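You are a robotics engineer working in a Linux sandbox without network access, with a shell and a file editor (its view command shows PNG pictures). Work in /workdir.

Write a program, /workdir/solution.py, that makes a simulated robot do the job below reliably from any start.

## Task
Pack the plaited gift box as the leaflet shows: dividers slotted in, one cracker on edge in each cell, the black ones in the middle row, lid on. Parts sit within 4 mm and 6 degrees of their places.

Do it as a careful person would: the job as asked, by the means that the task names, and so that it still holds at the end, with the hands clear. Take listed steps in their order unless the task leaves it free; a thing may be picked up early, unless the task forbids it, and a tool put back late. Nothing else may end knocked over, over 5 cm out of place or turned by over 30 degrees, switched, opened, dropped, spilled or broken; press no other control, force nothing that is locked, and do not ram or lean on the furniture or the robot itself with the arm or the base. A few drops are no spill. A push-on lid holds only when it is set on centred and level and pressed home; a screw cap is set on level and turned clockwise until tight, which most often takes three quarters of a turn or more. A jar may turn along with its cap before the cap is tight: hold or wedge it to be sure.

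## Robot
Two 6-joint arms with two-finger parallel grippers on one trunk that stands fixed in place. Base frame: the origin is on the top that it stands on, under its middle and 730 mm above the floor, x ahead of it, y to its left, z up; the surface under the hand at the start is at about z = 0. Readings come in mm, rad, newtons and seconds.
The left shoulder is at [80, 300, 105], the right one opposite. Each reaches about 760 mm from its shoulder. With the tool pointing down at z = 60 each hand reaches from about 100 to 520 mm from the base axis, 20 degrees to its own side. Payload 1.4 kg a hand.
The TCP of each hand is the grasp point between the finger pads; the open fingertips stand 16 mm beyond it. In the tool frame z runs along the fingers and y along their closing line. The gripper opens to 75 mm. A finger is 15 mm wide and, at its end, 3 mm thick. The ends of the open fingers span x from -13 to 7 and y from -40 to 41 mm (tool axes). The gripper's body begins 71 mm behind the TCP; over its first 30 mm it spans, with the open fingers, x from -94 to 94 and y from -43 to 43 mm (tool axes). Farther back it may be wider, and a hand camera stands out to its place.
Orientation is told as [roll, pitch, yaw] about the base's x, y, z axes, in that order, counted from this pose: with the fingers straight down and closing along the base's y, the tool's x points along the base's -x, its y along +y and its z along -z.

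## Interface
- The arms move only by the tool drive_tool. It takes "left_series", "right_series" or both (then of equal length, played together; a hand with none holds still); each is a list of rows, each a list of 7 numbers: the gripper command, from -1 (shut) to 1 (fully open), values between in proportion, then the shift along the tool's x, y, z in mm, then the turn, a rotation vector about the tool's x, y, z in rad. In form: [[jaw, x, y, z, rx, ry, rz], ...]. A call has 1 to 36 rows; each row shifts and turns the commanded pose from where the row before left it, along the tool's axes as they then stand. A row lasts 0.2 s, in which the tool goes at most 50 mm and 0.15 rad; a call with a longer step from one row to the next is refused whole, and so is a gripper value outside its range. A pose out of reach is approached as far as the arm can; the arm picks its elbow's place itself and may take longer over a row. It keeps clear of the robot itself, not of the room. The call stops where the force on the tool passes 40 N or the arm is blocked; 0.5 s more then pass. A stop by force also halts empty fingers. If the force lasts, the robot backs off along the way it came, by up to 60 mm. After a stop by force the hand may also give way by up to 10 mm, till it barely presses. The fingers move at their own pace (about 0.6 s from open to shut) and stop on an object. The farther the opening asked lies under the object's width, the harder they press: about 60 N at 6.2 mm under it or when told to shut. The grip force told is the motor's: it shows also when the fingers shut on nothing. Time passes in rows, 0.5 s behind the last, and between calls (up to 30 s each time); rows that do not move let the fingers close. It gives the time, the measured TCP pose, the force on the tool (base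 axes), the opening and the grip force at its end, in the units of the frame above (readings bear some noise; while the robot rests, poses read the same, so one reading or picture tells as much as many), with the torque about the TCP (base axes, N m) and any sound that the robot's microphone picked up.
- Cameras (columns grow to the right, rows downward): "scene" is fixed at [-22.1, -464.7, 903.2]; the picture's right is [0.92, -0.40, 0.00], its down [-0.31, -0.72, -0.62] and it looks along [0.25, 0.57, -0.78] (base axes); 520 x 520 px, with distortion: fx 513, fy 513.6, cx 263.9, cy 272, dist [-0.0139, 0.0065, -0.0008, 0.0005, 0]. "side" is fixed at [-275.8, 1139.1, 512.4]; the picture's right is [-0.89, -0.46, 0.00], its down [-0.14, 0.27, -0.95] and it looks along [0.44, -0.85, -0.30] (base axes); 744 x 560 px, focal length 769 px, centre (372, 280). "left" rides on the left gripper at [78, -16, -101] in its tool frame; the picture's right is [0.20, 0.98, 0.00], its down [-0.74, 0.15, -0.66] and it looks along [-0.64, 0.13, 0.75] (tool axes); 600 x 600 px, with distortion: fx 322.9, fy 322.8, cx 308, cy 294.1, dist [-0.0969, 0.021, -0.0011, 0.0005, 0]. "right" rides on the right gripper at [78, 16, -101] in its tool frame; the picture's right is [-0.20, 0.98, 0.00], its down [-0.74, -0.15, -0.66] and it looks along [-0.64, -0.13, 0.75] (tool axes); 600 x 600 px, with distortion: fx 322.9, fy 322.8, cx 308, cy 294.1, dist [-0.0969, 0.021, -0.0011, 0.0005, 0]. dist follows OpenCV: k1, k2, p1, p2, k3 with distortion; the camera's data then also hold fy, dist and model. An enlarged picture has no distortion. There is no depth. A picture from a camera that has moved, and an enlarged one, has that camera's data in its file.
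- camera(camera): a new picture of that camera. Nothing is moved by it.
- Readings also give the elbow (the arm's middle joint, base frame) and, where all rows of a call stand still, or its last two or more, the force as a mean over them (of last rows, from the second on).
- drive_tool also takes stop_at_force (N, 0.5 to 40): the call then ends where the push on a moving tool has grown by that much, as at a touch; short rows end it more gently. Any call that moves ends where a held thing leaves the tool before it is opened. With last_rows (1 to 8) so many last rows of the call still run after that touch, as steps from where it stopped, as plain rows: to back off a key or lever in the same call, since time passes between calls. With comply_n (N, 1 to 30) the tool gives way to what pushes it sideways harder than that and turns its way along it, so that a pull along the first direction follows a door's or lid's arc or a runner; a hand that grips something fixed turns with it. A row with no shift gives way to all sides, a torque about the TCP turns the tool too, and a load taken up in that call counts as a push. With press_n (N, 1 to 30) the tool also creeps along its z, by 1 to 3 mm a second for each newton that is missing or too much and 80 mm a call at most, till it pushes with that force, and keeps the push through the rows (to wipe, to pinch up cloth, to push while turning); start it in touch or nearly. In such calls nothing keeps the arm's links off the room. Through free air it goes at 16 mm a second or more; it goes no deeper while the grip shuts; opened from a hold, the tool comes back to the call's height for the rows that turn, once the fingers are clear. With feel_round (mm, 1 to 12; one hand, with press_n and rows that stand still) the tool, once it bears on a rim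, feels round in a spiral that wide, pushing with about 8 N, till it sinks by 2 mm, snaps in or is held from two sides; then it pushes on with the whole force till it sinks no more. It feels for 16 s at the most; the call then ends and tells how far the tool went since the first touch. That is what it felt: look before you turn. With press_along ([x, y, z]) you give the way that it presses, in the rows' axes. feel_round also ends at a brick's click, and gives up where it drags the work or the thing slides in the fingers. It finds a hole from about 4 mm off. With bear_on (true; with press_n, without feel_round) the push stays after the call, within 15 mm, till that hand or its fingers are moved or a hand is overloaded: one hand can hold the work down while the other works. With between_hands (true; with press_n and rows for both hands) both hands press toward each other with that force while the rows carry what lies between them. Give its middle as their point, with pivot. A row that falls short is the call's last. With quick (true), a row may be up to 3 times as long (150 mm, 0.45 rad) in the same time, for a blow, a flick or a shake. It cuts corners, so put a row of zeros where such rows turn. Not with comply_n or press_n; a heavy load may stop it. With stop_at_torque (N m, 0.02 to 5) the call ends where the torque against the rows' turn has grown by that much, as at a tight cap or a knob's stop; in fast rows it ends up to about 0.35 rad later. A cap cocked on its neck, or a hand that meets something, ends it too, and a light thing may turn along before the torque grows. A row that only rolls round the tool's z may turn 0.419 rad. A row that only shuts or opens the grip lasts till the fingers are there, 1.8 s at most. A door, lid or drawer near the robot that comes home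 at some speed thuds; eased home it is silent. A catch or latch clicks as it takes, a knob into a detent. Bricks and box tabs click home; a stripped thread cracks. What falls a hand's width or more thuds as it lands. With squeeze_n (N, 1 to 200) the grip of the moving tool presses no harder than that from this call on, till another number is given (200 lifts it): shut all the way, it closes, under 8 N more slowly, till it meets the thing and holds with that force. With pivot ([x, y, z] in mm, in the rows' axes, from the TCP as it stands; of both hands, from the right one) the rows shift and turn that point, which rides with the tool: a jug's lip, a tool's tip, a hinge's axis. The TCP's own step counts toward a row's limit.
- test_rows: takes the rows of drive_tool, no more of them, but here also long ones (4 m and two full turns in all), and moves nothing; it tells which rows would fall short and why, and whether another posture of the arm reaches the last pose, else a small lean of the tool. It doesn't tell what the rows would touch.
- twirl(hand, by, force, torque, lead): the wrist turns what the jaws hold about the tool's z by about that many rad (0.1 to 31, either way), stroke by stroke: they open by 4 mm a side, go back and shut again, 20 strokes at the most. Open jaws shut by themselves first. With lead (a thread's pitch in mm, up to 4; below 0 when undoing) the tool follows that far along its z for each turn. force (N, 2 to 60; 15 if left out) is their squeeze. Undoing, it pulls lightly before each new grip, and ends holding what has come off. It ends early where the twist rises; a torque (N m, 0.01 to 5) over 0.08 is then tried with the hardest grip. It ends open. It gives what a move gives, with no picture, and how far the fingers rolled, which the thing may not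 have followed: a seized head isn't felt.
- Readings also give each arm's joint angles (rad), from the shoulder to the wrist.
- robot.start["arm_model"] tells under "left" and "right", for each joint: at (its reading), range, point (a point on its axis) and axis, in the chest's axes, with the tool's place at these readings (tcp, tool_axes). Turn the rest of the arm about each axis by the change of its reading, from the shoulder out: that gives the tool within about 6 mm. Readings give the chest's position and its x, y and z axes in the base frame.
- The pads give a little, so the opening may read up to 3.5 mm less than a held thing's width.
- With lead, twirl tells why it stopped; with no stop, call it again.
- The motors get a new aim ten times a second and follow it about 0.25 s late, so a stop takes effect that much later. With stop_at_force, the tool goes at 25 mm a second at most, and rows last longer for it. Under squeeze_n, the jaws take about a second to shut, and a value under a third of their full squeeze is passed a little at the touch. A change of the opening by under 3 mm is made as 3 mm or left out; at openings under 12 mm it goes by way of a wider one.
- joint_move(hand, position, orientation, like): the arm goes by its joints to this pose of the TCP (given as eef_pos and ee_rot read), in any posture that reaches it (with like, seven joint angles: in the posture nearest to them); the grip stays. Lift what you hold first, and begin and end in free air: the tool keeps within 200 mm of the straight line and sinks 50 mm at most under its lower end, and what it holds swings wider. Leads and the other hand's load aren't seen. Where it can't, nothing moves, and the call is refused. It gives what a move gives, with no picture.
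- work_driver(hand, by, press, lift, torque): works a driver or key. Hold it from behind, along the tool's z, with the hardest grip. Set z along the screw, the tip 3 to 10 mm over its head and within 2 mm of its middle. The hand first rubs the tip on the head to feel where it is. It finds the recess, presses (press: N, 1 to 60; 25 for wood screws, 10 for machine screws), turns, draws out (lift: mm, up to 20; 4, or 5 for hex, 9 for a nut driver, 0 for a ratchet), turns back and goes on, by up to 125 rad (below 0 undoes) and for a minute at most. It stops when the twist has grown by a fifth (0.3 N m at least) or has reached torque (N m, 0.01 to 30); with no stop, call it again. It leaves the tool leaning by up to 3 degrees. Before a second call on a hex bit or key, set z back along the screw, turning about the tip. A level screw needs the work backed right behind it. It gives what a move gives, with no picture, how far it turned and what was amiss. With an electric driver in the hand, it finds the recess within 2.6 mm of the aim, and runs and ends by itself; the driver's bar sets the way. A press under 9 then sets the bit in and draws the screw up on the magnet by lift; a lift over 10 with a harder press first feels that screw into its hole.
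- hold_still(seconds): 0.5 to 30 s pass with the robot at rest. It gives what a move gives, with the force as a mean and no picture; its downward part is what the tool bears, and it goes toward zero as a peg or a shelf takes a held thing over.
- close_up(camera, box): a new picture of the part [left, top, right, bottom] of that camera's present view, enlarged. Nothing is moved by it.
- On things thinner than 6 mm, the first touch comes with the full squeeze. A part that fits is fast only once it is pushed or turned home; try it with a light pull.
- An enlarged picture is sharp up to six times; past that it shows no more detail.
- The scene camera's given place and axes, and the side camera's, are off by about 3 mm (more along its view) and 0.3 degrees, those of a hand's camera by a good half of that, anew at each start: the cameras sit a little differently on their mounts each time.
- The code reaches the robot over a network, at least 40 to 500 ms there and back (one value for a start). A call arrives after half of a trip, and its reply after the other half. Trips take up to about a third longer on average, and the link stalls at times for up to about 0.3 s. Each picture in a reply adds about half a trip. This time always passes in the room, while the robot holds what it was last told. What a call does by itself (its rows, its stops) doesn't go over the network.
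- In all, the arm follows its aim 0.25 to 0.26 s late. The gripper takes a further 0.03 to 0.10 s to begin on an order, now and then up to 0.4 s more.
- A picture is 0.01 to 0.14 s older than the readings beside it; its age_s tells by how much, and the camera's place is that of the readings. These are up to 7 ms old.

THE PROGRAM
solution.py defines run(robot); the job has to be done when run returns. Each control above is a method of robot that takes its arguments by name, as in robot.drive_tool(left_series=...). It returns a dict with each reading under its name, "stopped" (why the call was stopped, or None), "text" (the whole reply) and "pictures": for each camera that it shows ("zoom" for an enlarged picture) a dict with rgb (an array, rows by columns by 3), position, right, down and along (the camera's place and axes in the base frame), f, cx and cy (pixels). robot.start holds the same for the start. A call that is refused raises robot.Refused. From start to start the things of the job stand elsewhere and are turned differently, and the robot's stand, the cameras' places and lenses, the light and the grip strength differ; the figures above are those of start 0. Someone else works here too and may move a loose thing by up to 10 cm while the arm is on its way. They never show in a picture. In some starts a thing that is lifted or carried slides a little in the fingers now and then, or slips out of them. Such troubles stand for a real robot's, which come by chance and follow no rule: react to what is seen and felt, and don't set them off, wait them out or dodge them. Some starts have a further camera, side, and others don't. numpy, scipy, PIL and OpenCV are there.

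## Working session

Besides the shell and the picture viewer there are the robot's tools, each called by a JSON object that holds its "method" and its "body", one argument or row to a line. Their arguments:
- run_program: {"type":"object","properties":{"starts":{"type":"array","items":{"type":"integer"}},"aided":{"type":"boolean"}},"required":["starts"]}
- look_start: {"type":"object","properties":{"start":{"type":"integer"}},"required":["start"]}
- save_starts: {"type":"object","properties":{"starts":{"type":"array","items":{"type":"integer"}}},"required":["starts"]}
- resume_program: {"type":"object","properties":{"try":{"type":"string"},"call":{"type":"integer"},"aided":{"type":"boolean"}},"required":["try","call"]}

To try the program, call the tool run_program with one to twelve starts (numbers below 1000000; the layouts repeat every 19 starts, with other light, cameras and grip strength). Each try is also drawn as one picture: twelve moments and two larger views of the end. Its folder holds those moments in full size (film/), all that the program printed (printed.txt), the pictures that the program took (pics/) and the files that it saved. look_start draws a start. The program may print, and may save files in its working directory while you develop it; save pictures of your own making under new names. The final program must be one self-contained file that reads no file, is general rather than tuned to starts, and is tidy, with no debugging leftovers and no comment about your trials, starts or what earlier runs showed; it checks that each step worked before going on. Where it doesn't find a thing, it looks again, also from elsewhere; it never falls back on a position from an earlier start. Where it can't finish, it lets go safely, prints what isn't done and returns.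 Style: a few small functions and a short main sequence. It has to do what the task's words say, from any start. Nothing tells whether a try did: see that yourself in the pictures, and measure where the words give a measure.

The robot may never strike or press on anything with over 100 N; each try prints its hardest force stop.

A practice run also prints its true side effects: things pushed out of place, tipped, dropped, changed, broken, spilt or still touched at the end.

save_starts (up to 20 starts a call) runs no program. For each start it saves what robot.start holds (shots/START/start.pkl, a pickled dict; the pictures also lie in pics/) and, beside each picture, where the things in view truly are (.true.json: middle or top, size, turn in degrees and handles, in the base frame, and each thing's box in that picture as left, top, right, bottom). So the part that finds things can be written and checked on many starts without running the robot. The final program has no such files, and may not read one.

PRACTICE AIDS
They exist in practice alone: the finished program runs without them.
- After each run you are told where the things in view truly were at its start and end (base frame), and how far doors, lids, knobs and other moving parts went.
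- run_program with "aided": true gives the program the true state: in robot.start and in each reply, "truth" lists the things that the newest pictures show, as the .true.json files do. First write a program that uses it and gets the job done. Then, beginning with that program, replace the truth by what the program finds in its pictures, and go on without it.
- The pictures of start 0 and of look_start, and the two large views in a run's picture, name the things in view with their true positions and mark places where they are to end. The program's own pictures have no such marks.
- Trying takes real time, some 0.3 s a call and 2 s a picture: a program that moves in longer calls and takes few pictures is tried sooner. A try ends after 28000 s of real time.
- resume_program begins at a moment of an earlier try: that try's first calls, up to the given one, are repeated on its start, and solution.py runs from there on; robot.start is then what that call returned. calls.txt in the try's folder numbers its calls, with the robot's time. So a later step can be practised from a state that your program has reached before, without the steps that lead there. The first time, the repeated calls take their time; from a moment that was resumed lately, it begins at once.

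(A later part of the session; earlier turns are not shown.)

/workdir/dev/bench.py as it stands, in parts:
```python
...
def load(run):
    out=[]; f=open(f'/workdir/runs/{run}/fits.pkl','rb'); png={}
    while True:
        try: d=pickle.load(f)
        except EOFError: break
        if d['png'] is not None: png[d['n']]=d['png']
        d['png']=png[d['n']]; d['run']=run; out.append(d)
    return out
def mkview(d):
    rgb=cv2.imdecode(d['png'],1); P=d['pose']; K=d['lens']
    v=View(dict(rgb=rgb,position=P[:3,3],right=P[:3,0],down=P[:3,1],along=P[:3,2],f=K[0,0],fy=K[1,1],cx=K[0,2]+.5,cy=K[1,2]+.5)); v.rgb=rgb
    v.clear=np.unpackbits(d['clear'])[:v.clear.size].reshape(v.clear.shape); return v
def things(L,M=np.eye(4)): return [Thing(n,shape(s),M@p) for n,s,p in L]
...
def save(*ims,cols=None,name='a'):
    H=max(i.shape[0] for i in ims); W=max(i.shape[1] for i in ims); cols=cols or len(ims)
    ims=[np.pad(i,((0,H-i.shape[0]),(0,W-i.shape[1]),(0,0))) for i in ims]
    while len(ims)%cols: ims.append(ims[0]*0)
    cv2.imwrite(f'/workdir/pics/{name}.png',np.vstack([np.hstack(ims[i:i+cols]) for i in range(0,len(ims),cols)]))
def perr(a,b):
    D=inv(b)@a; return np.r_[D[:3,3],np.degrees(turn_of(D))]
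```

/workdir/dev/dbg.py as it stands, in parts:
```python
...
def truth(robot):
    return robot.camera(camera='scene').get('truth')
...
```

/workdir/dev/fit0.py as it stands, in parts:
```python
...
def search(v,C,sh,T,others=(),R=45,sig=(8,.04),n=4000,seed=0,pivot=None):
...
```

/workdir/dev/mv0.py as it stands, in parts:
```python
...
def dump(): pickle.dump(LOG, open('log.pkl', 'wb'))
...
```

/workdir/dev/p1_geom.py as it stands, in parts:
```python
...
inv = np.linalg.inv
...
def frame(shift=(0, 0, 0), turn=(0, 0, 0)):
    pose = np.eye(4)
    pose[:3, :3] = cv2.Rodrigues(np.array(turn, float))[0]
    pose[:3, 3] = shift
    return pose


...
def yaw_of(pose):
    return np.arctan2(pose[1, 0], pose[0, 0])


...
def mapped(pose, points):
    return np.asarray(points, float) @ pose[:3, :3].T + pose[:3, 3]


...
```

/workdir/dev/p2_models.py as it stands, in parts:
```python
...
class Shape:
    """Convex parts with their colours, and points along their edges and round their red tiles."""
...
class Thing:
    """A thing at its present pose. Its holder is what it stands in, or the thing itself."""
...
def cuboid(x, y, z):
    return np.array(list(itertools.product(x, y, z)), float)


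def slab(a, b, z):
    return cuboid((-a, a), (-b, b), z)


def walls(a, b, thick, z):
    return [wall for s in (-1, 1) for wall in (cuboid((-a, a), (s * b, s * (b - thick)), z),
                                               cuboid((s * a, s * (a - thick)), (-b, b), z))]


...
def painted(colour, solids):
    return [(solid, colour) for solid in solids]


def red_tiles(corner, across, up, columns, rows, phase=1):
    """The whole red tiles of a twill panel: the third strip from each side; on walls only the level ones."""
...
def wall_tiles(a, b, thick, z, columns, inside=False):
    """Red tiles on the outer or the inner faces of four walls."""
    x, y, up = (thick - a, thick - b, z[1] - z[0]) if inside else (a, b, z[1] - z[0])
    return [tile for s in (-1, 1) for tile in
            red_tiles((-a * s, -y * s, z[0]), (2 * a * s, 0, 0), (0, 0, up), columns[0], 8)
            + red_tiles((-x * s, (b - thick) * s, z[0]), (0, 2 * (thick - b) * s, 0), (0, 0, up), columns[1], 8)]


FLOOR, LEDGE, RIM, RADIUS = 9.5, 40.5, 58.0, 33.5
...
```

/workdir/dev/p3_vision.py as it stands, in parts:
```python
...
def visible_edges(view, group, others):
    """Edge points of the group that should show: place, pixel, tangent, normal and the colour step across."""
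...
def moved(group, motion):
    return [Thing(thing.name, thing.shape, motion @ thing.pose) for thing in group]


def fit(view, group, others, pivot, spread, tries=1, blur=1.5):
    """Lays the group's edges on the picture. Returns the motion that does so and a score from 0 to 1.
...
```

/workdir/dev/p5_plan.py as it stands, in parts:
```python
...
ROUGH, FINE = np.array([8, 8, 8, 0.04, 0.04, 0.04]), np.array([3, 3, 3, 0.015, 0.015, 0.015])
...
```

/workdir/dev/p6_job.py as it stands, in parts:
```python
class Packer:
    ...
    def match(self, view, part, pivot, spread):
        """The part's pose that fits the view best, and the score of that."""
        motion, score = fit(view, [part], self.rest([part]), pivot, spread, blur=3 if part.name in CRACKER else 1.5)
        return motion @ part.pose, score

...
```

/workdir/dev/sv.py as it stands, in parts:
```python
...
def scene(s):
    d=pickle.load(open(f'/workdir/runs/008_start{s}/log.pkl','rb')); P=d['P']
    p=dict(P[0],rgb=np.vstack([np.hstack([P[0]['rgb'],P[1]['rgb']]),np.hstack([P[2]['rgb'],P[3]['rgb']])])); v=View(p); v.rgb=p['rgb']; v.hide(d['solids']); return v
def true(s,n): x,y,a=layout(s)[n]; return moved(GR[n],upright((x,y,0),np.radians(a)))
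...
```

View /workdir/pics/a.png

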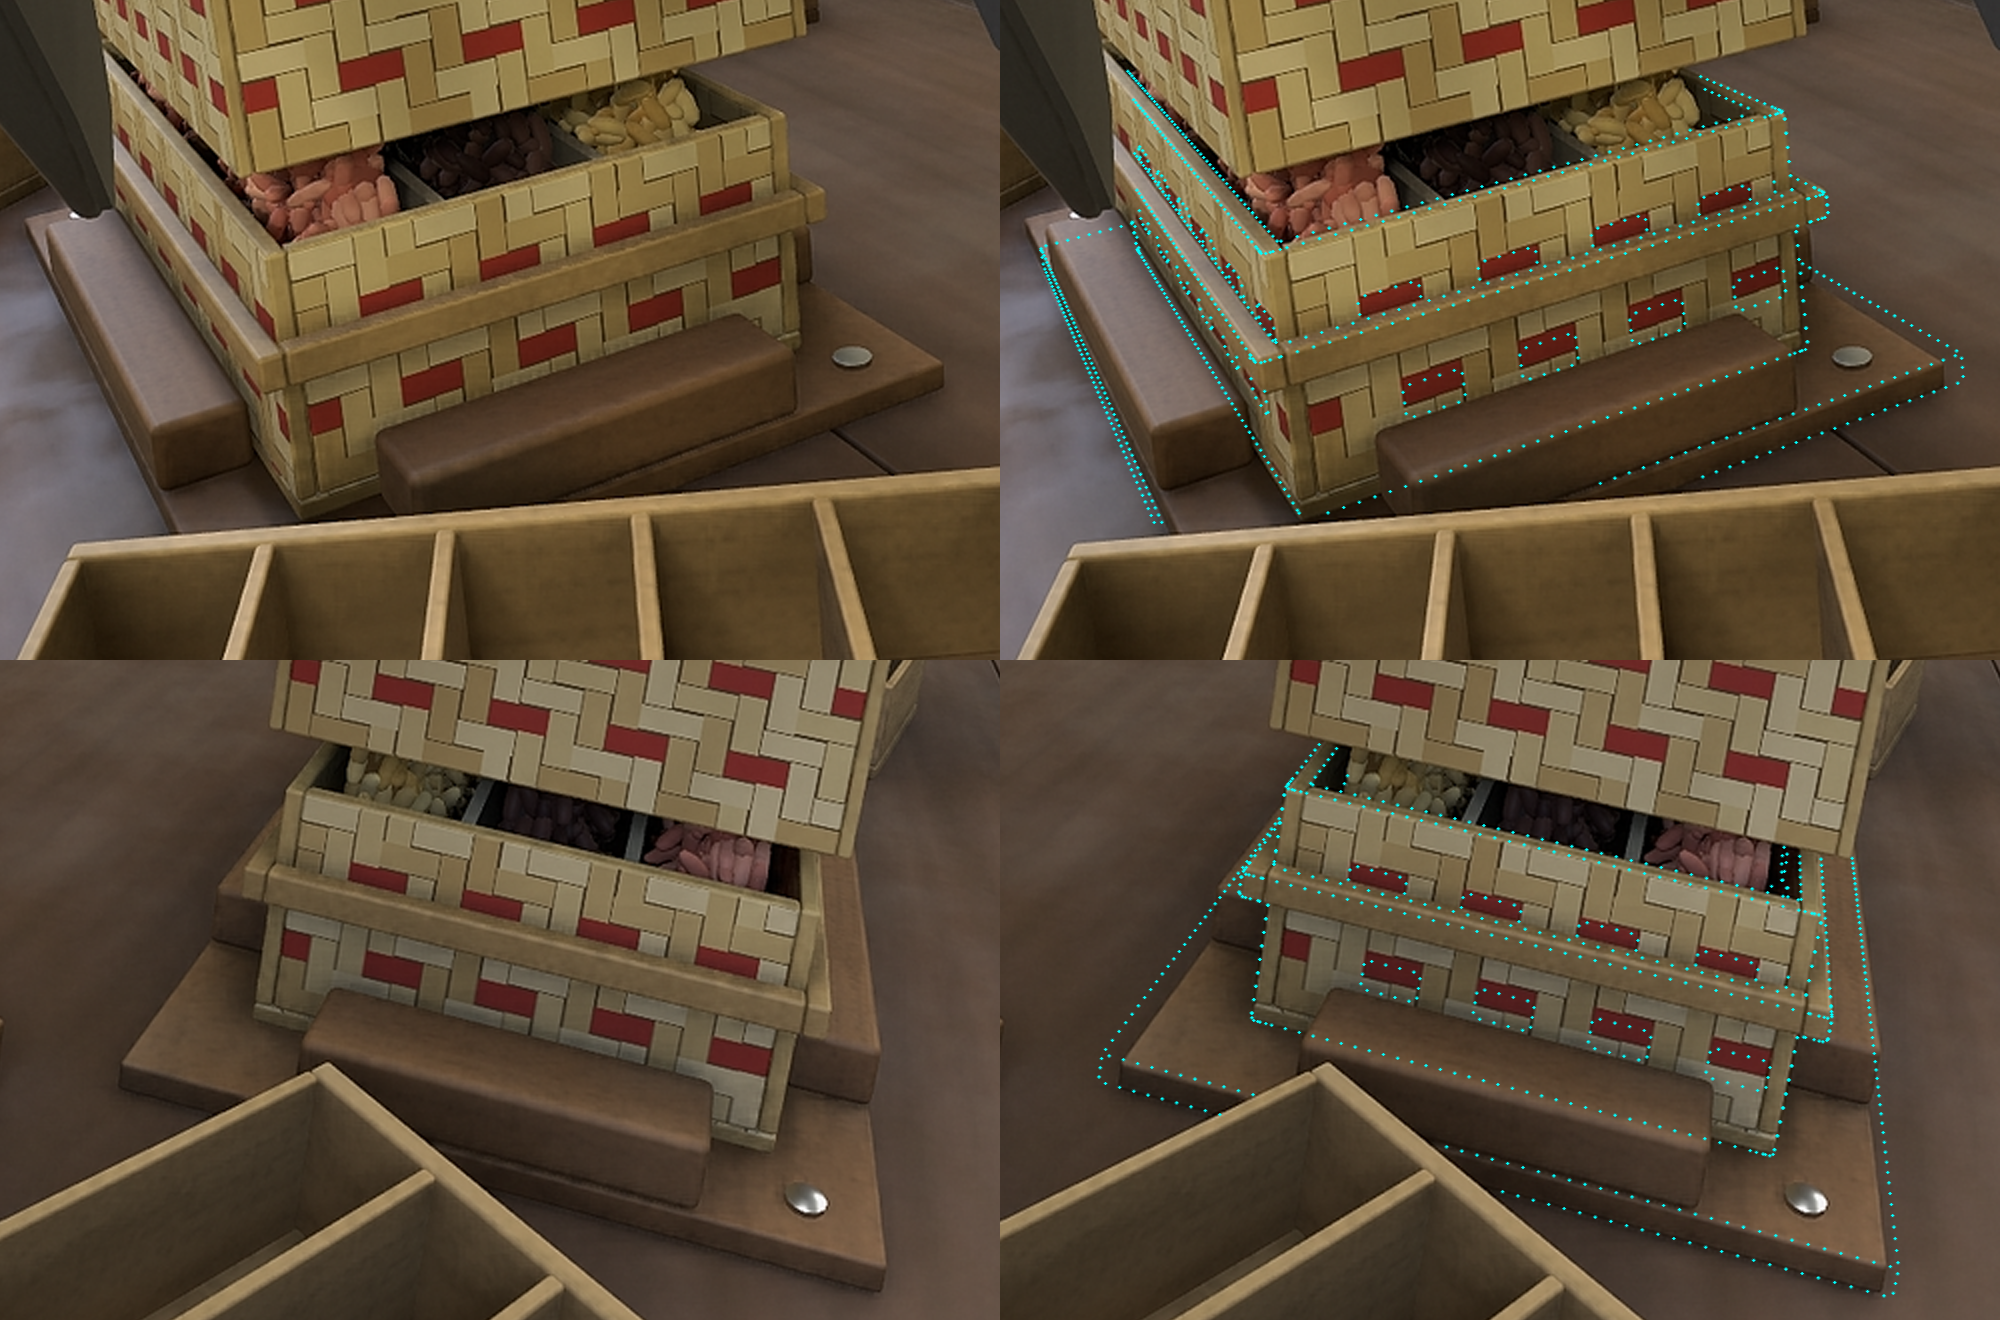

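```bash
cd /workdir/dev; cat > t12.py <<'E'
from bench import *
import multiprocessing as mp
cv2.setNumThreads(1)
def mk(p):
    z=(p['tz0'],p['tz1'])
    jig=[slab(p['pa'],p['pb'],(0,6))]+[c for s in (-1,1) for c in (cuboid((-p['la'],p['la']),(s*56,s*p['lw']),(6,p['h'])),cuboid((s*84,s*p['sw']),(-p['lb'],p['lb']),(6,p['h'])))]
    return Shape(painted('straw', walls(83, 55, 4, (6, RIM)) + walls(88, 60, 5, (p['b0'], p['b1'])) + [slab(82, 54, (6, FLOOR))]) + painted('oak',jig),
            red_tiles((-83, -55, FLOOR), (166, 0, 0), (0, 110, 0), 28, 18, phase=3)
            + wall_tiles(83, 55, 4, z, (28, 17)) + wall_tiles(83, 55, 4, z, (28, 17), inside=True))
P=dict(tz0=9,tz1=58,b0=35.5,b1=40.5,pa=102,pb=74,la=58,lb=38.5,lw=72,sw=100,h=20)
V=[]
for s in (1,4,5,7,8,9):
    D=load(f'021_start{s}'); B=[d for d in D if any(g[0]=='box' for g in d['group'])]
    side=[d for d in B if any(o[0]=='lid' and o[2][2,3]>60 for o in d['others'])]
    for d in (side[2],B[3],B[20]):
        v=mkview(d); g=things(d['group'],d['M']); b=[t for t in g if t.name=='box'][0]
        V.append([v,b.pose,[t for t in g if t is not b]+things(d['others'])])
def one(a):
    i,p,pose,sp,tr=a; v,_,o=V[i]; M,sc=fit(v,[Thing('box',mk(p),pose)],o,pose@frame((0,0,40)),sp,tries=tr); return sc,M@pose
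if __name__=='__main__':
    pool=mp.Pool(2); poses=[x[1] for x in V]
    R=pool.map(one,[(i,P,poses[i],np.array([6,6,5,.04,.04,.03]),6) for i in range(len(V))]); print(np.array([r[0] for r in R])); 
    for a,r in zip(poses,R): print(perr(r[1],a))
    poses=[r[1] for r in R]; sp=np.array([1.5,1.5,1.5,.01,.01,.01])
    for rnd in range(2):
        for k in P:
            vals=P[k]+np.array([-2,-1,0,1,2])*(.5 if k[0] in 'tb' else 1.5)/(1+rnd); S=[]
            for x in vals:
                R=pool.map(one,[(i,{**P,k:x},poses[i],sp,1) for i in range(len(V))]); S.append(np.mean([r[0] for r in R]))
            P[k]=float(vals[np.argmax(S)]); print(k,vals,np.array(S)*100,flush=True)
        poses=[r[1] for r in pool.map(one,[(i,P,poses[i],sp*2,2) for i in range(len(V))])]
    print(P); pickle.dump((P,poses),open('/tmp/boxP.pkl','wb'))
E
OMP_NUM_THREADS=1 OPENBLAS_NUM_THREADS=1 timeout 560 python3 t12.py
```

```text
[0.41 0.47 0.47 0.36 0.45 0.46 0.36 0.45 0.46 0.41 0.51 0.53 0.38 0.52 0.53 0.38 0.5  0.5 ]
[ 1.26 -3.74  3.92 -0.71  2.15  1.7 ]
[-0.04 -0.05  0.07 -0.12 -0.04 -0.01]
[ 0.17  0.07 -0.27  0.16 -0.22  0.03]
[-7.49 -5.69  5.02 -1.79 -1.44 -0.74]
[-0.11 -0.21  0.05 -0.36  0.02 -0.03]
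[-0.01 -0.2   0.12 -0.26 -0.1  -0.04]
[ 0.94  0.5   2.36  0.09 -1.88  0.33]
[ 0.05  0.29  0.06  0.4  -0.16  0.  ]
[ 0.16 -0.06 -0.22  0.   -0.26  0.01]
[ 0.55  0.41  0.65  0.56 -0.68  0.08]
[ 0.09 -0.02 -0.23 -0.08 -0.16 -0.04]
[ 0.15 -0.02 -0.29  0.06 -0.23  0.02]
[ 1.63  0.46  1.72  0.06 -1.34  0.3 ]
[ 0.03 -0.04 -0.21 -0.1  -0.06 -0.  ]
[ 0.07  0.03 -0.15  0.09 -0.13  0.  ]
[ 0.96 -0.4   1.71 -0.26 -1.5  -0.22]
[-0.12  0.01  0.09 -0.01  0.01  0.01]
[ 0.06  0.07 -0.11  0.15 -0.15 -0.  ]
tz0 [ 8.   8.5  9.   9.5 10. ] [44.31 44.84 45.14 45.34 45.28]
tz1 [57.  57.5 58.  58.5 59. ] [45.38 45.48 45.34 44.8  44.49]
b0 [34.5 35.  35.5 36.  36.5] [45.45 45.52 45.48 45.36 45.15]
b1 [39.5 40.  40.5 41.  41.5] [44.96 45.24 45.52 45.42 45.59]
pa [ 99.  100.5 102.  103.5 105. ] [45.84 45.7  45.59 45.75 46.12]
pb [71.  72.5 74.  75.5 77. ] [45.27 45.53 46.12 45.71 45.54]
la [55.  56.5 58.  59.5 61. ] [46.05 46.08 46.12 46.17 46.26]
lb [35.5 37.  38.5 40.  41.5] [46.21 46.21 46.26 46.26 46.15]
lw [69.  70.5 72.  73.5 75. ] [45.85 45.88 46.26 47.5  48.24]
sw [ 97.   98.5 100.  101.5 103. ] [48.19 48.21 48.24 48.3  48.29]
h [17.  18.5 20.  21.5 23. ] [47.88 48.72 48.3  47.29 45.99]
tz0 [ 9.    9.25  9.5   9.75 10.  ] [48.69 48.86 48.92 48.96 49.  ]
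tz1 [57.   57.25 57.5  57.75 58.  ] [49.14 49.11 49.   48.83 48.48]
b0 [34.5  34.75 35.   35.25 35.5 ] [49.11 49.17 49.14 49.13 48.97]
b1 [41.   41.25 41.5  41.75 42.  ] [49.18 49.19 49.17 49.18 48.92]
pa [103.5  104.25 105.   105.75 106.5 ] [48.67 48.98 49.19 49.36 49.12]
pb [72.5  73.25 74.   74.75 75.5 ] [48.7  48.91 49.36 49.6  49.18]
la [59.5  60.25 61.   61.75 62.5 ] [49.64 49.63 49.6  49.53 49.43]
lb [38.5  39.25 40.   40.75 41.5 ] [49.57 49.6  49.64 49.57 49.51]
lw [73.5  74.25 75.   75.75 76.5 ] [48.   49.07 49.64 49.67 48.41]
sw [100.   100.75 101.5  102.25 103.  ] [49.62 49.64 49.67 49.67 49.76]
h [17.   17.75 18.5  19.25 20.  ] [49.54 49.83 49.76 49.42 48.62]
{'tz0': 10.0, 'tz1': 57.0, 'b0': 34.75, 'b1': 41.25, 'pa': 105.75, 'pb': 74.75, 'la': 59.5, 'lb': 40.0, 'lw': 75.75, 'sw': 103.0, 'h': 17.75}
```

```bash
cd /workdir/dev; cat > t13.py <<'E'
from t12 import *
P,poses=pickle.load(open('/tmp/boxP.pkl','rb'))
ims=[]
for i in (0,3,12,15):
    v,_,o=V[i]; b=[Thing('box',mk(P),poses[i])]
    big2=cv2.resize(v.rgb[:,:,::-1].copy(),None,fx=2,fy=2,interpolation=cv2.INTER_CUBIC)
    for u in visible_edges(v,b,o)[1]: cv2.circle(big2,(int((u[0]*2+.5)*16),int((u[1]*2+.5)*16)),16,(255,255,0),-1,cv2.LINE_AA,4)
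    ims+=[big2[140:800,100:1100][::-1,::-1]]
save(*ims,cols=2)
E
python3 t13.py
```

```text
(no output)
```

View /workdir/pics/a.png

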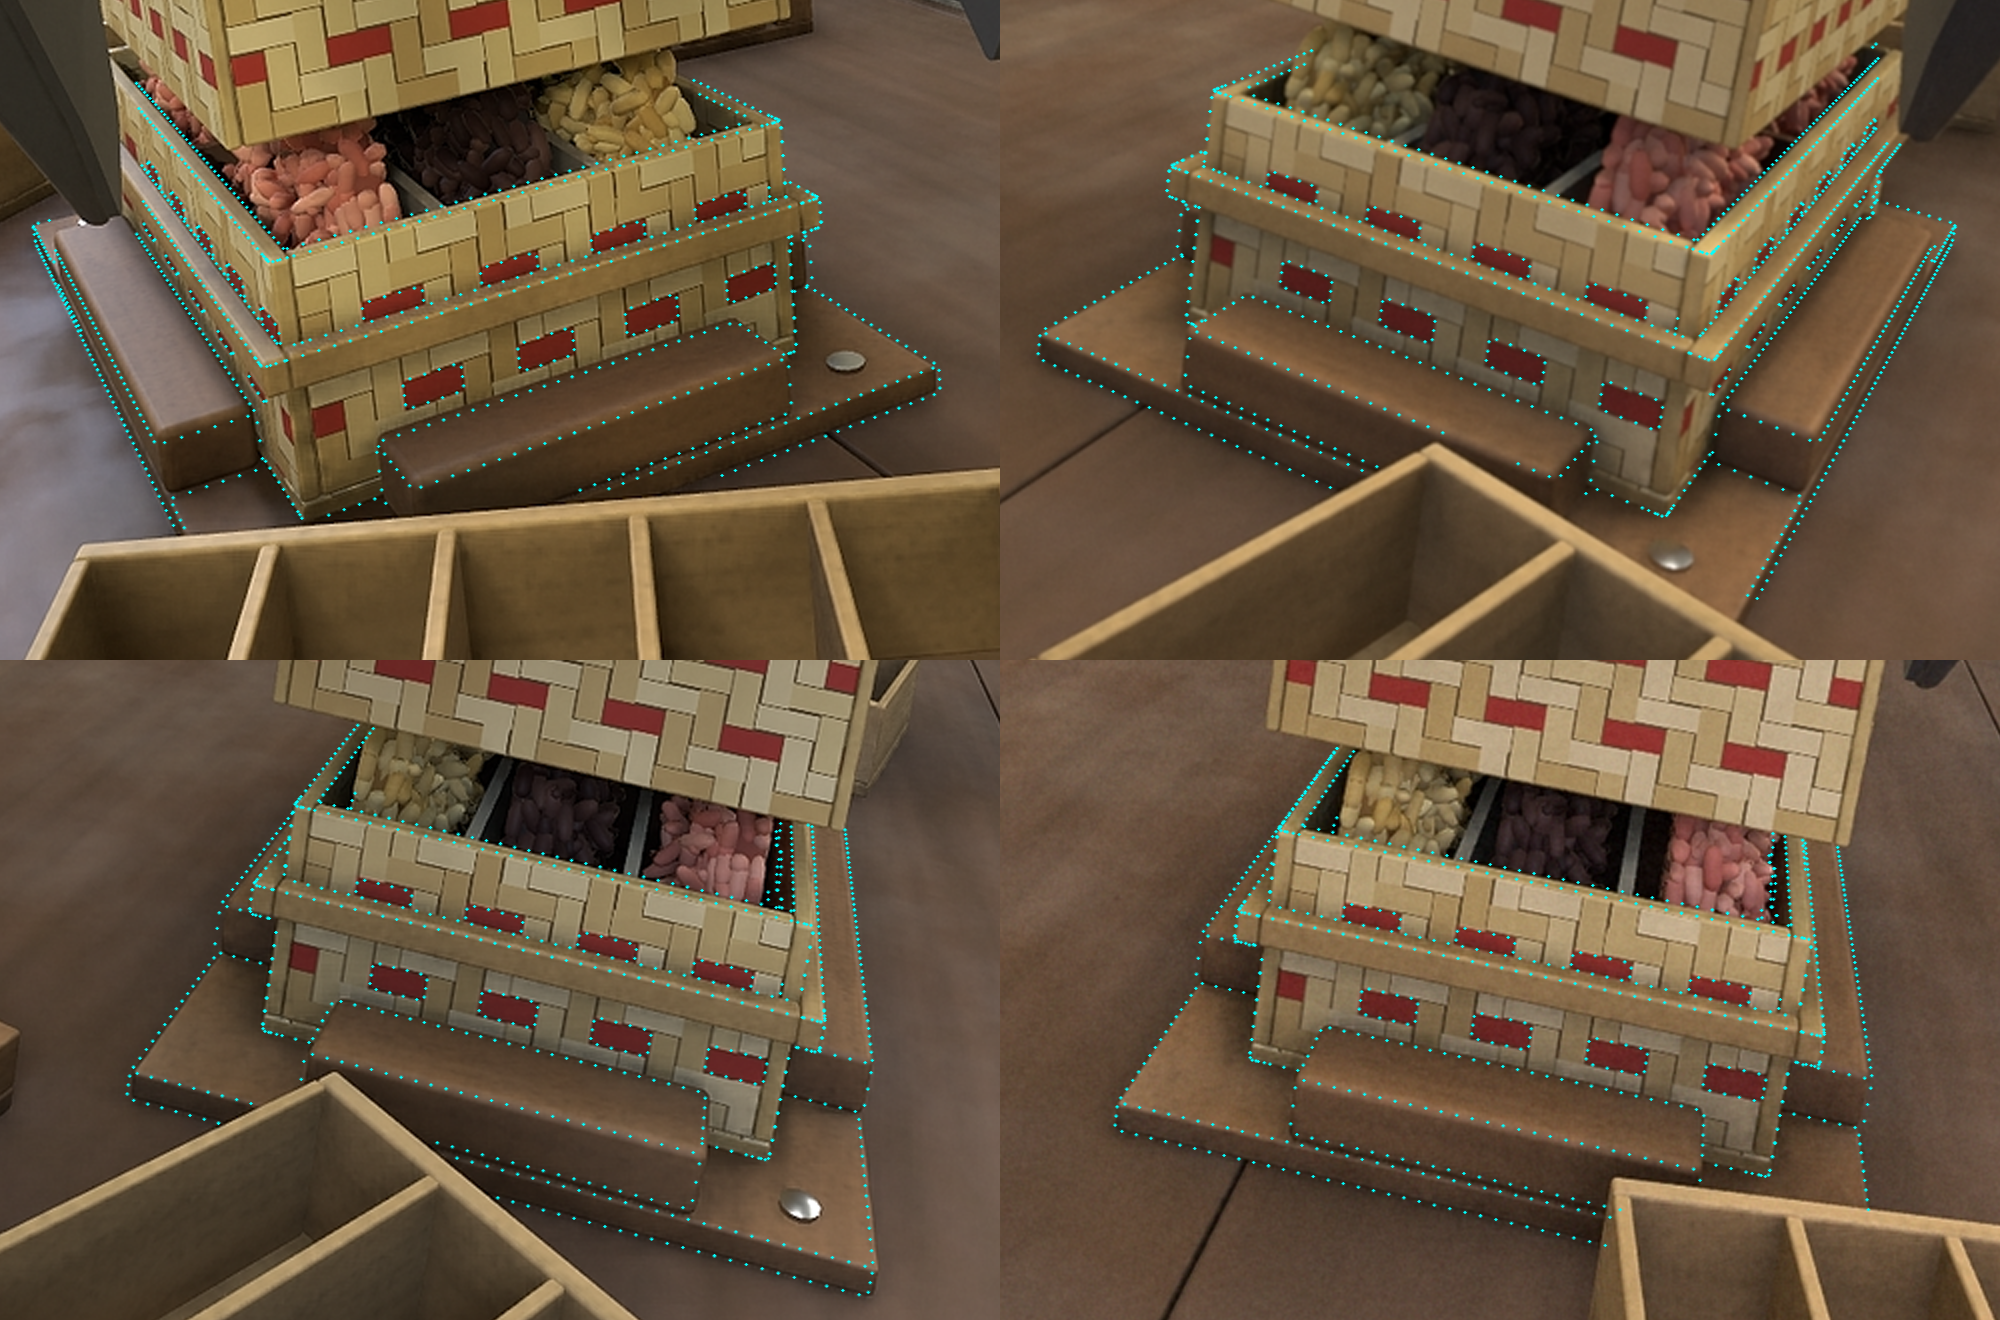

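```bash
cd /workdir/dev; cat > t14.py <<'E'
from bench import *
import multiprocessing as mp
cv2.setNumThreads(1)
def mk(p):
    return Shape(painted('straw', [slab(p['a'], p['b'], (0, p['h'])), slab(38.5, 8, (p['h0'], p['h1']))]
                    + [cuboid((22 * s, 34 * s), (-6, 6), (46.5, 59)) for s in (-1, 1)]),
            red_tiles((-87, -59, p['h']), (174, 0, 0), (0, 118, 0), 29, 20) + wall_tiles(87, 59, p['th'], (p['z0'], p['z1']), (29, 19)))
P=dict(z0=0,z1=44.5,h=46.5,th=3,a=87,b=59,h0=59,h1=71)
V=[]
for s in (1,4,5,7,8,9):
    D=load(f'021_start{s}'); B=[d for d in D if d['group'][0][0]=='lid']
    side=[d for d in B if d['group'][0][2][2,3]>40]
    for d in (side[2],side[5],B[0],B[1]):
        v=mkview(d); g=things(d['group'],d['M'])
        V.append([v,g[0].pose,things(d['others'])])
def one(a):
    i,p,pose,sp,tr=a; v,_,o=V[i]; M,sc=fit(v,[Thing('lid',mk(p),pose)],o,pose@frame((0,0,20)),sp,tries=tr); return sc,M@pose
if __name__=='__main__':
    pool=mp.Pool(2); poses=[x[1] for x in V]; sp=np.array([1.5,1.5,1.5,.01,.01,.01])
    for rnd in range(2):
        for k in P:
            vals=P[k]+np.array([-2,-1,0,1,2])*.5/(1+rnd); S=[]
            for x in vals:
                R=pool.map(one,[(i,{**P,k:x},poses[i],sp,1) for i in range(len(V))]); S.append(np.mean([r[0] for r in R]))
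            P[k]=float(vals[np.argmax(S)]); print(k,vals,np.array(S)*100,flush=True)
        poses=[r[1] for r in pool.map(one,[(i,P,poses[i],sp*2,2) for i in range(len(V))])]
    print(P); pickle.dump((P,poses),open('/tmp/lidP.pkl','wb'))
    ims=[]
    for i in (0,4,16,2):
        v,_,o=V[i]; b=[Thing('box',mk(P),poses[i])]
        big2=cv2.resize(v.rgb[:,:,::-1].copy(),None,fx=2,fy=2,interpolation=cv2.INTER_CUBIC); U=visible_edges(v,b,o)[1]
        for u in U: cv2.circle(big2,(int((u[0]*2+.5)*16),int((u[1]*2+.5)*16)),16,(255,255,0),-1,cv2.LINE_AA,4)
        y=int(np.clip(U[:,1].min()*2-30,0,600)); ims+=[big2[y:y+600,150:1100][::-1,::-1]]
    save(*ims,cols=2)
E
OMP_NUM_THREADS=1 OPENBLAS_NUM_THREADS=1 timeout 560 python3 t14.py; grep -h -A12 'plaited' /workdir/shots/1/pics/*scene.true.json 2>/dev/null | tr -d ' \n' | cut -c1-900
```

```text
z0 [-1.  -0.5  0.   0.5  1. ] [52.67 52.45 51.88 51.13 50.57]
z1 [43.5 44.  44.5 45.  45.5] [53.17 53.05 52.67 52.1  51.18]
h [45.5 46.  46.5 47.  47.5] [51.12 52.57 53.17 53.14 52.46]
th [2.  2.5 3.  3.5 4. ] [52.84 52.94 53.17 53.2  52.91]
a [86.  86.5 87.  87.5 88. ] [51.37 52.31 53.2  53.99 50.12]
b [58.  58.5 59.  59.5 60. ] [48.17 51.15 53.99 53.55 50.53]
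h0 [58.  58.5 59.  59.5 60. ] [54.03 54.01 53.99 54.06 54.01]
h1 [70.  70.5 71.  71.5 72. ] [54.18 54.11 54.06 53.95 53.93]
z0 [-1.5  -1.25 -1.   -0.75 -0.5 ] [53.97 54.06 54.12 54.13 54.12]
z1 [43.   43.25 43.5  43.75 44.  ] [54.04 54.1  54.13 54.1  54.02]
h [46.   46.25 46.5  46.75 47.  ] [53.47 53.86 54.13 54.27 54.28]
th [3.   3.25 3.5  3.75 4.  ] [54.33 54.32 54.28 54.16 53.9 ]
a [87.   87.25 87.5  87.75 88.  ] [53.44 54.58 54.33 53.95 51.05]
b [58.5  58.75 59.   59.25 59.5 ] [51.14 53.36 54.58 54.39 54.16]
h0 [59.   59.25 59.5  59.75 60.  ] [54.58 54.57 54.58 54.58 54.56]
h1 [69.5  69.75 70.   70.25 70.5 ] [54.61 54.59 54.58 54.58 54.55]
{'z0': -0.75, 'z1': 43.5, 'h': 47.0, 'th': 3.0, 'a': 87.25, 'b': 59.0, 'h0': 59.75, 'h1': 69.5}
{"time_s":0.0,"things":[{"name":"plaitedlid","centre":[448.0,-90.0,36.0],"size":[174.0,118.0,71.0],"yaw":-80.0,"tilt":0,"foot_top_z":[0.0,71.0],"box":[353,313,444,396]},{"name":"longcreamdivider","centre":[439.0,143.0,27.0],"size":[156.0,3.0,44.0],"yaw":-94.0,"tilt":0,"foot_top_z":[5.0,49.0],"box":[359,221,374,260]},{"name":"longcreamdivider","centre":[477.0,141.0,27.0],"size":[156.0,3.0,44.0],"yaw":-94.0,"tilt":0,"foot_top_z":[5.0,49.0],"box":[377,220,394,261]},{"name":"shortbrowndivider","centre":[401.0,145.0,27.0],"size":[100.0,3.0,44.0],"yaw":-94.0,"tilt":0,"foot_top_z":[5.0,49.0],"box":[344,231,353,258]},{"name":"blackfriedcracker","centre":[176.0,124.0,38.0],"size":[67.0,67.0,23.0],"yaw":-53.0,"tilt":90,"foot_top_z":[5.0,72.0],"box":[226,252,254,283]},{"name":"yellowfriedcracker","centre":[221.0,158.0,38.0],"size":[67.0,67.0,23.0],"yaw":-53.0,"tilt":90,"foot_top_z":[5.0,72.0],"box"
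```

View /workdir/pics/a.png

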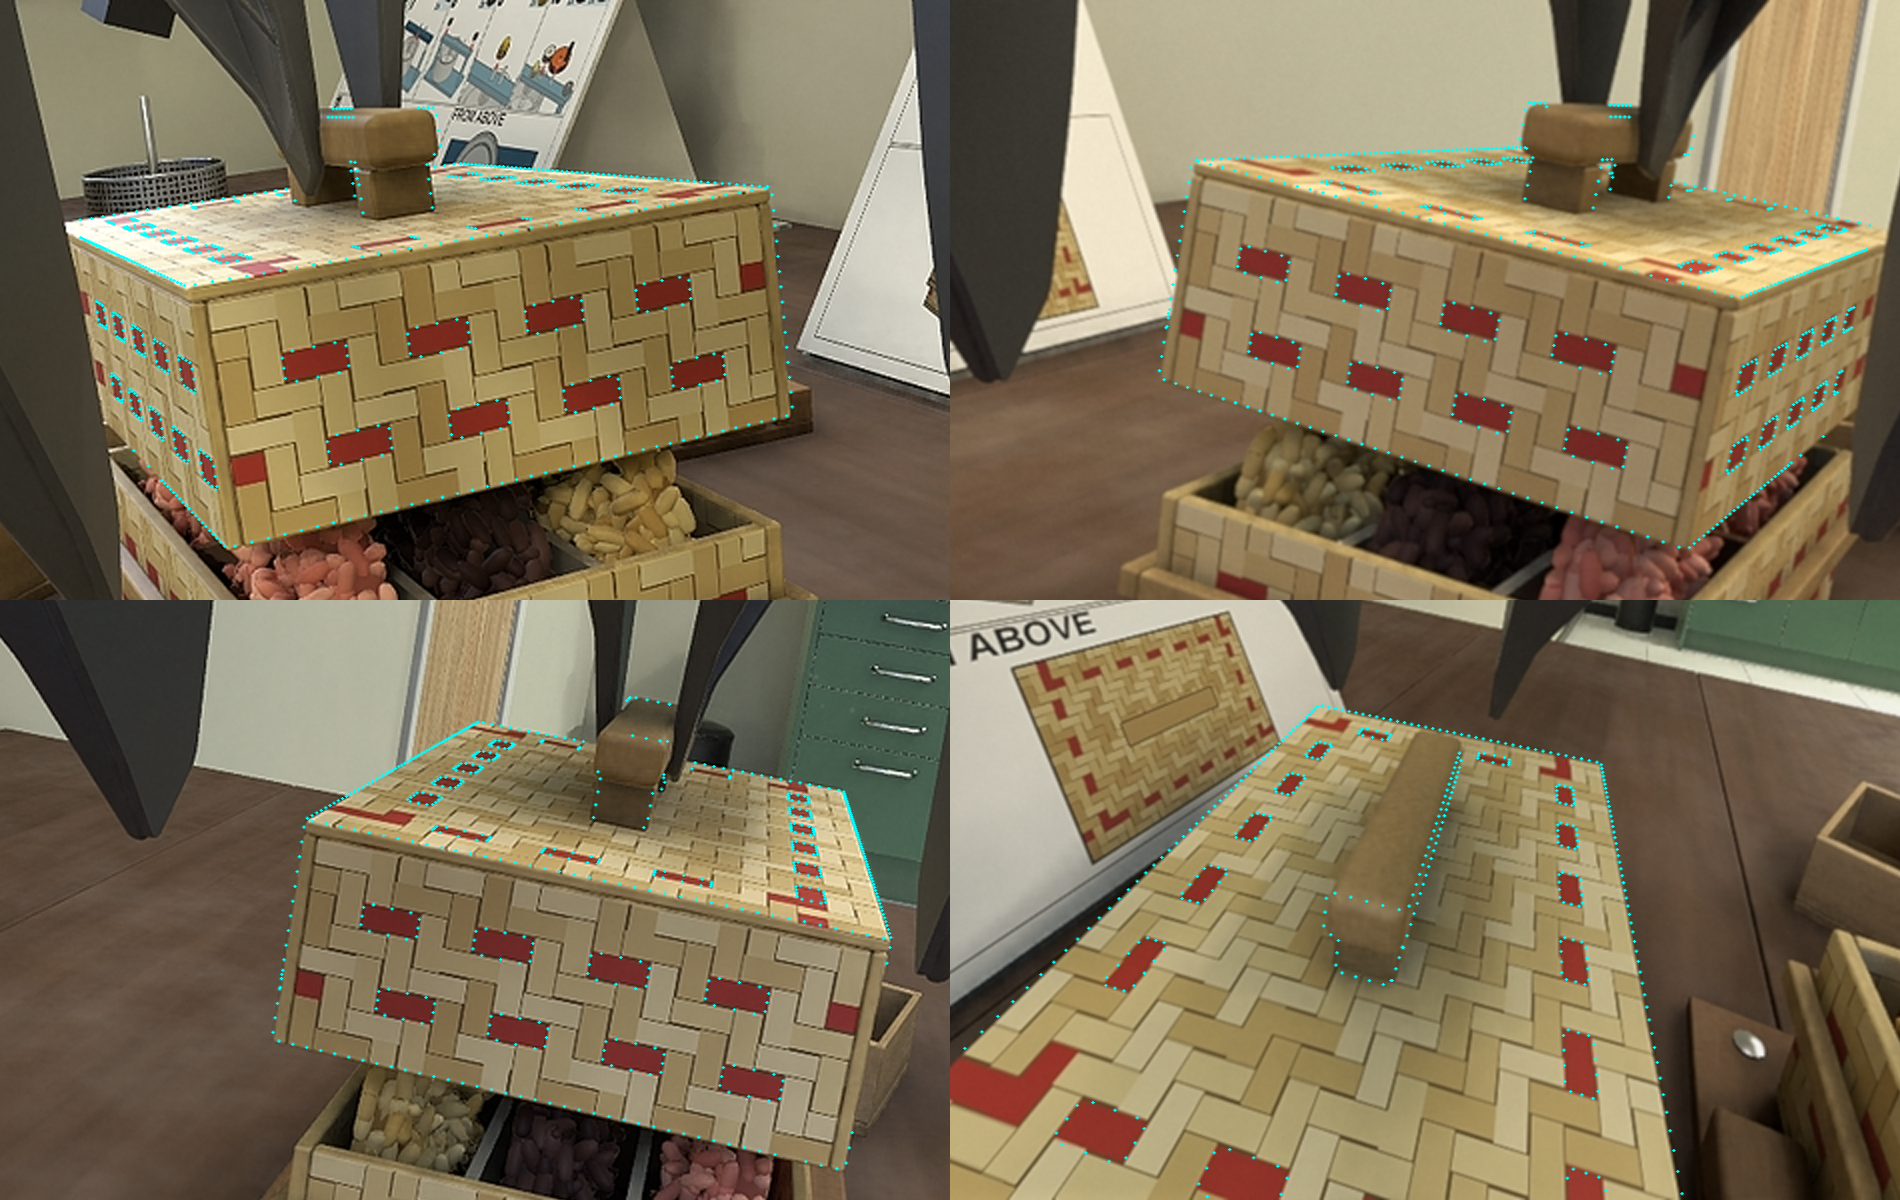

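```bash
cd /workdir/dev; cat > t15.py <<'E'
from bench import *
import re, multiprocessing as mp
cv2.setNumThreads(1)
def mkbox(z=(9.5,57.3),b=(35,41),out=0,jig=True,inner=False):
    J=[slab(104.5,76,(0,6))]+[c for s in (-1,1) for c in (cuboid((-59,59),(s*56,s*75.5),(6,18)),cuboid((s*84,s*103),(-39.5,39.5),(6,18)))]
    return Shape(painted('straw', walls(83, 55, 4, (6, RIM)) + walls(88, 60, 5, b) + [slab(82, 54, (6, FLOOR))]) + painted('oak',J if jig else []),
            wall_tiles(83+out, 55+out, 4+out, z, (28, 17))), Shape(painted('oak',J))
def mklid(z=(0,44),out=0):
    return Shape(painted('straw', [slab(87, 59, (0, 47)), slab(38.5, 8, (59, 71))] + [cuboid((22 * s, 34 * s), (-6, 6), (47, 59)) for s in (-1, 1)]),
            red_tiles((-87, -59, 47+out), (174, 0, 0), (0, 118, 0), 29, 20) + wall_tiles(87+out, 59+out, 3+out, z, (29, 19)))
V=[]
for s in (1,4,5,7,8,9):
    D=load(f'021_start{s}'); truth={}; lid=None; box=np.array([0,0,32.]); byaw=-90
    for l in open(f'/workdir/runs/021_start{s}/log.txt'):
        if l.startswith('      T'):
            m=re.search(r'lid\((.*?)\)y(\S+) t(\d+)',l)
            if m: lid=(np.array(eval(m.group(1)),float),int(m.group(2)),int(m.group(3)))
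            m=re.search(r'box\((.*?)\)y(\S+) t(\d+)',l)
            if m: box=np.array(eval(m.group(1)),float); byaw=int(m.group(2))
        m=re.match(r'   fit (\d+) lid',l)
        if m: truth[int(m.group(1))]=(lid,box,byaw)
    N=[d['n'] for d in D if d['group'][0][0]=='lid' and d['group'][0][2][2,3]>40]
    for n in N[1:7]:
        db,dl=[d for d in D if d['n']==n][:2]; v=mkview(db); g=things(db['group'],db['M']); b=[t for t in g if t.name=='box'][0]
        v2pose=dl['pose']; lidpose=db['pose']@inv(v2pose)@dl['M']@dl['group'][0][2]
        V.append(dict(s=s,v=v,box=b.pose,lid=lidpose,rest=[t for t in g if t is not b],oth=[t for t in things(db['others'],db['M']) if t.name!='lid'],truth=truth[n]))
def one(a):
    i,kb,kl,two=a; x=V[i]; v=x['v']; B,J=mkbox(**kb); L=Thing('lid',mklid(**kl),x['lid']); b=Thing('box',B,x['box'])
    M,s1=fit(v,[b],x['rest']+x['oth']+[L],frame(v.pose[:3,3]),ROUGH,tries=4); bp=M@b.pose; rest=moved(x['rest']+x['oth'],M)
    if two:
        B2,J=mkbox(**{**kb,'jig':False}); M,s1=fit(v,[Thing('box',B2,bp)],rest+[L,Thing('jig',J,bp)],bp@frame((0,0,40)),np.array(two)); bp=M@bp
    M,s2=fit(v,[L],rest+[Thing('box',B,bp)],L.pose,np.array([2,2,2,.02,.02,.02])); rel=inv(bp)@M@L.pose
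    est=mapped(rel,(0,0,35.5)); (c,yaw,tilt),bc,byaw=x['truth']; t=c-bc*(1,1,0); t=np.array([-t[1],t[0],t[2]])
    eye=mapped(inv(bp),v.pose[:3,3])
    return np.r_[(t-est)*(np.sign(eye[0]),1,1),(yaw-byaw-np.degrees(yaw_of(rel))+90)%180-90,tilt-np.degrees(np.arccos(rel[2,2])),s1,s2]
if __name__=='__main__':
    pool=mp.Pool(2)
    for kb,kl,two in eval(sys.argv[1]):
        R=np.array(pool.map(one,[(i,kb,kl,two) for i in range(len(V))])); print(kb,kl,two); S=R.reshape(6,6,-1)
        print(np.c_[S.mean(1),S.std(1)[:,:3]]); print('mean',R.mean(0),'sd',R.std(0)[:3],flush=True)
E
OMP_NUM_THREADS=1 OPENBLAS_NUM_THREADS=1 timeout 560 python3 t15.py "[({},{},0),({},{},(1,1,.3,.003,.003,.01)),({},{},(1,1,1,.01,.01,.01)),(dict(out=.25),dict(out=.25,z=(-.5,43.5)),(1,1,.3,.003,.003,.01))]"
```

```text
{} {} 0
[[-6.95  2.1  -5.12 -0.72  2.07  0.4   0.44  0.53  0.45  0.65]
 [-4.21  2.44 -2.61  0.42  0.81  0.37  0.38  1.13  0.21  1.26]
 [-2.65  0.42 -2.1   0.32  0.47  0.42  0.5   0.38  0.51  0.28]
 [-1.42 -0.07 -0.56 -0.37  0.15  0.46  0.53  0.33  0.32  0.32]
 [-1.6  -0.25 -0.28 -0.29 -0.44  0.45  0.52  0.38  0.29  0.37]
 [-2.11  0.2  -0.42 -0.07 -0.26  0.44  0.49  0.43  0.28  0.79]]
mean [-3.16  0.81 -1.85 -0.12  0.47  0.43  0.48] sd [2.02 1.12 1.85]
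{} {} (1, 1, 0.3, 0.003, 0.003, 0.01)
[[-6.96  2.01 -5.08 -0.67  2.07  0.41  0.44  0.53  0.4   0.65]
 [-3.86  1.85 -2.52  0.13  0.82  0.42  0.37  1.34  0.59  1.29]
 [-2.58  0.33 -2.07  0.23  0.47  0.49  0.5   0.39  0.57  0.28]
 [-1.58  0.03 -0.58 -0.25  0.13  0.53  0.53  0.34  0.36  0.33]
 [-1.64 -0.1  -0.29 -0.15 -0.41  0.54  0.52  0.39  0.29  0.38]
 [-2.06  0.21 -0.4  -0.05 -0.25  0.52  0.49  0.42  0.29  0.79]]
mean [-3.11  0.72 -1.83 -0.13  0.47  0.48  0.47] sd [2.   0.97 1.83]
{} {} (1, 1, 1, 0.01, 0.01, 0.01)
[[-6.74  1.94 -4.87 -0.62  1.98  0.41  0.44  0.58  0.43  0.69]
 [-3.69  1.79 -2.5   0.07  0.8   0.43  0.37  1.16  0.47  1.03]
 [-2.44  0.37 -1.92  0.16  0.4   0.49  0.5   0.38  0.51  0.27]
 [-1.59  0.03 -0.57 -0.16  0.11  0.53  0.53  0.35  0.33  0.4 ]
 [-1.65 -0.12 -0.28 -0.07 -0.4   0.54  0.52  0.42  0.3   0.43]
 [-1.98  0.18 -0.31 -0.03 -0.26  0.52  0.49  0.41  0.28  0.8 ]]
mean [-3.01  0.7  -1.74 -0.11  0.44  0.49  0.48] sd [1.91 0.93 1.76]
{'out': 0.25} {'out': 0.25, 'z': (-0.5, 43.5)} (1, 1, 0.3, 0.003, 0.003, 0.01)
[[-5.3   1.46 -4.19 -0.5   1.76  0.42  0.43  0.23  0.33  0.36]
 [-2.85  1.28 -1.96  0.01  0.61  0.43  0.36  1.29  0.46  1.33]
 [-2.24  0.28 -1.9   0.18  0.3   0.48  0.49  0.47  0.63  0.28]
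 [-1.13 -0.05 -0.24 -0.3   0.17  0.52  0.52  0.31  0.36  0.35]
 [-1.   -0.12  0.18 -0.15 -0.67  0.54  0.51  0.43  0.27  0.41]
 [-1.65  0.28 -0.1  -0.03 -0.44  0.51  0.48  0.41  0.3   0.83]]
mean [-2.36  0.52 -1.37 -0.14  0.29  0.48  0.46] sd [1.59 0.74 1.67]
```

```bash
cd /workdir/dev; cat > t16.py <<'E'
from t15 import *
def land(a):
    i,which=a; x=V[i]; v=x['v']; B,J=mkbox(out=.25); L=Thing('lid',mklid(out=.25,z=(-.5,43.5)),x['lid']); b=Thing('box',B,x['box'])
    M,s1=fit(v,[b],x['rest']+x['oth']+[L],frame(v.pose[:3,3]),ROUGH,tries=4); b.pose=M@b.pose; rest=moved(x['rest']+x['oth'],M)
    T,O=(b,L) if which=='box' else (L,b); eye=mapped(inv(T.pose),v.pose[:3,3]); piv=T.pose@frame((83*np.sign(eye[0]),0,30)); out=[]
    for ang in np.arange(-3,3.1,.5):
        t=Thing(T.name,T.shape,piv@frame(turn=(0,np.radians(ang)*np.sign(eye[0]),0))@inv(piv)@T.pose)
        M,s=fit(v,[t],rest+[O],piv,np.array([2,1,1,.015,1e-5,.015]),tries=2); out.append(s)
    return x['s'],which,eye.round(),(np.array(out)*100).round(1)
if __name__=='__main__':
    for r in mp.Pool(2).map(land,[(i,w) for i in (1,7,13,25) for w in ('box','lid')]): print(*r)
    print(V[1]['v'].lens, V[1]['truth'])
E
OMP_NUM_THREADS=1 OPENBLAS_NUM_THREADS=1 timeout 560 python3 t16.py
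```

```text
1 box [ 362. -117.  170.] [34.8 36.  37.1 38.1 39.5 41.1 42.4 43.  43.8 44.  43.4 42.3 40.7]
1 lid [ 366. -112.   87.] [33.6 34.4 34.9 36.6 40.9 41.3 38.2 33.6 30.5 28.1 26.5 24.9 23.7]
4 box [-349. -121.  172.] [34.2 35.1 35.6 36.5 37.7 39.  39.4 38.7 37.3 37.9 35.6 33.9 32.9]
4 lid [-356. -125.   94.] [26.7 27.8 29.6 31.8 34.4 34.9 33.3 30.6 28.5 26.5 24.  22.9 21.6]
5 box [-372.  -17.  207.] [36.6 37.7 39.7 40.8 42.4 43.1 43.1 42.8 42.2 41.7 41.  39.6 38.5]
5 lid [370.  18. 126.] [31.3 33.4 34.9 37.4 44.4 46.7 44.2 34.1 30.1 29.  27.9 25.8 23.4]
8 box [-357.  -22.  199.] [41.8 43.4 44.3 45.4 45.3 45.8 45.4 45.1 44.2 44.  41.6 40.9 40. ]
8 lid [-356.  -23.  118.] [32.9 34.2 35.  39.2 45.  45.9 41.8 34.8 33.2 31.1 29.7 29.1 28.7]
[[813.7   0.  268.9]
 [  0.  813.7 454.6]
 [  0.    0.    1. ]] ((array([  2.,   7., 111.]), -92, 3), array([ 0., -1., 32.]), -90)
```

```bash
cd /workdir; python3 - <<'E'
import cv2,numpy as np,glob
fs=[sorted(glob.glob(f'shots/{s}/pics/*scene.png'))[0] for s in (1,4,6,16)]+[sorted(glob.glob(f'start0/pics/*scene.png'))[0]]
cv2.imwrite('pics/a.png',np.hstack([cv2.resize(cv2.imread(f),(400,400)) for f in fs]))
E
sed -n 1,30p dev/layouts.py | cut -c1-200; python3 - <<'E'
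import json,glob
for s in range(0,19):
    seen={}
    for f in glob.glob(f'/workdir/shots/{s}/pics/*.true.json'):
        for t in json.load(open(f))['things']:
            if not any(w in t['name'] for w in ('divider','cracker','plaited','cooling','slotted')): seen[(t['name'][:9],tuple(int(c) for c in t['centre'][:2]))]=int(t.get('foot_top_z',[0,0])[1])
    if s in (0,1,4,6,16): print(s,seen)
E
```

```text
import json,glob,re,numpy as np
BY={0:70,1:-30,8:-30,10:-30,11:-30,16:-30,18:-30,4:20,14:20,17:20,6:-380,15:-380}
def layout(s):
    """name -> (x,y,yaw) of box, lid, block, left stand, right stand"""
    s%=19; T={}
    for f in glob.glob(f'/workdir/shots/{s}/pics/*.true.json'):
        for t in json.load(open(f))['things']: T[(t['name'],tuple(t['centre']))]=t
    T=list(T.values()); g=lambda n:sorted([(*t['centre'][:2],t['yaw']) for t in T if t['name']==n])
    by=BY.get(s,-80)
    return dict(box=(240 if s in(16,18) else 290,by,-90),lid=g('plaited lid')[0],block=g('long cream divider')[0],
                standL=[c for c in g('yellow fried cracker') if c[1]>by][0],standR=[c for c in g('black fried cracker') if c[1]<by][0])
if __name__=='__main__':
    for s in range(19): print(s,layout(s))
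0 {('orange cr', (308, 445)): 46, ('clear lid', (445, 490)): 26, ('brass bus', (235, 470)): 10}
1 {('orange cr', (308, 345)): 46, ('clear lid', (445, 390)): 26, ('white gea', (320, 440)): 12, ('brass bus', (235, 370)): 10}
4 {('orange cr', (308, 395)): 46, ('clear lid', (445, 440)): 26, ('brass bus', (235, 420)): 10, ('white gea', (320, 490)): 12}
6 {('blue gear', (405, 311)): 38, ('spinner b', (295, 311)): 154, ('green axl', (480, 240)): 18, ('small yel', (485, 170)): 23}
16 {('clear lid', (395, 390)): 26, ('orange cr', (258, 345)): 46, ('white gea', (270, 440)): 12}
```

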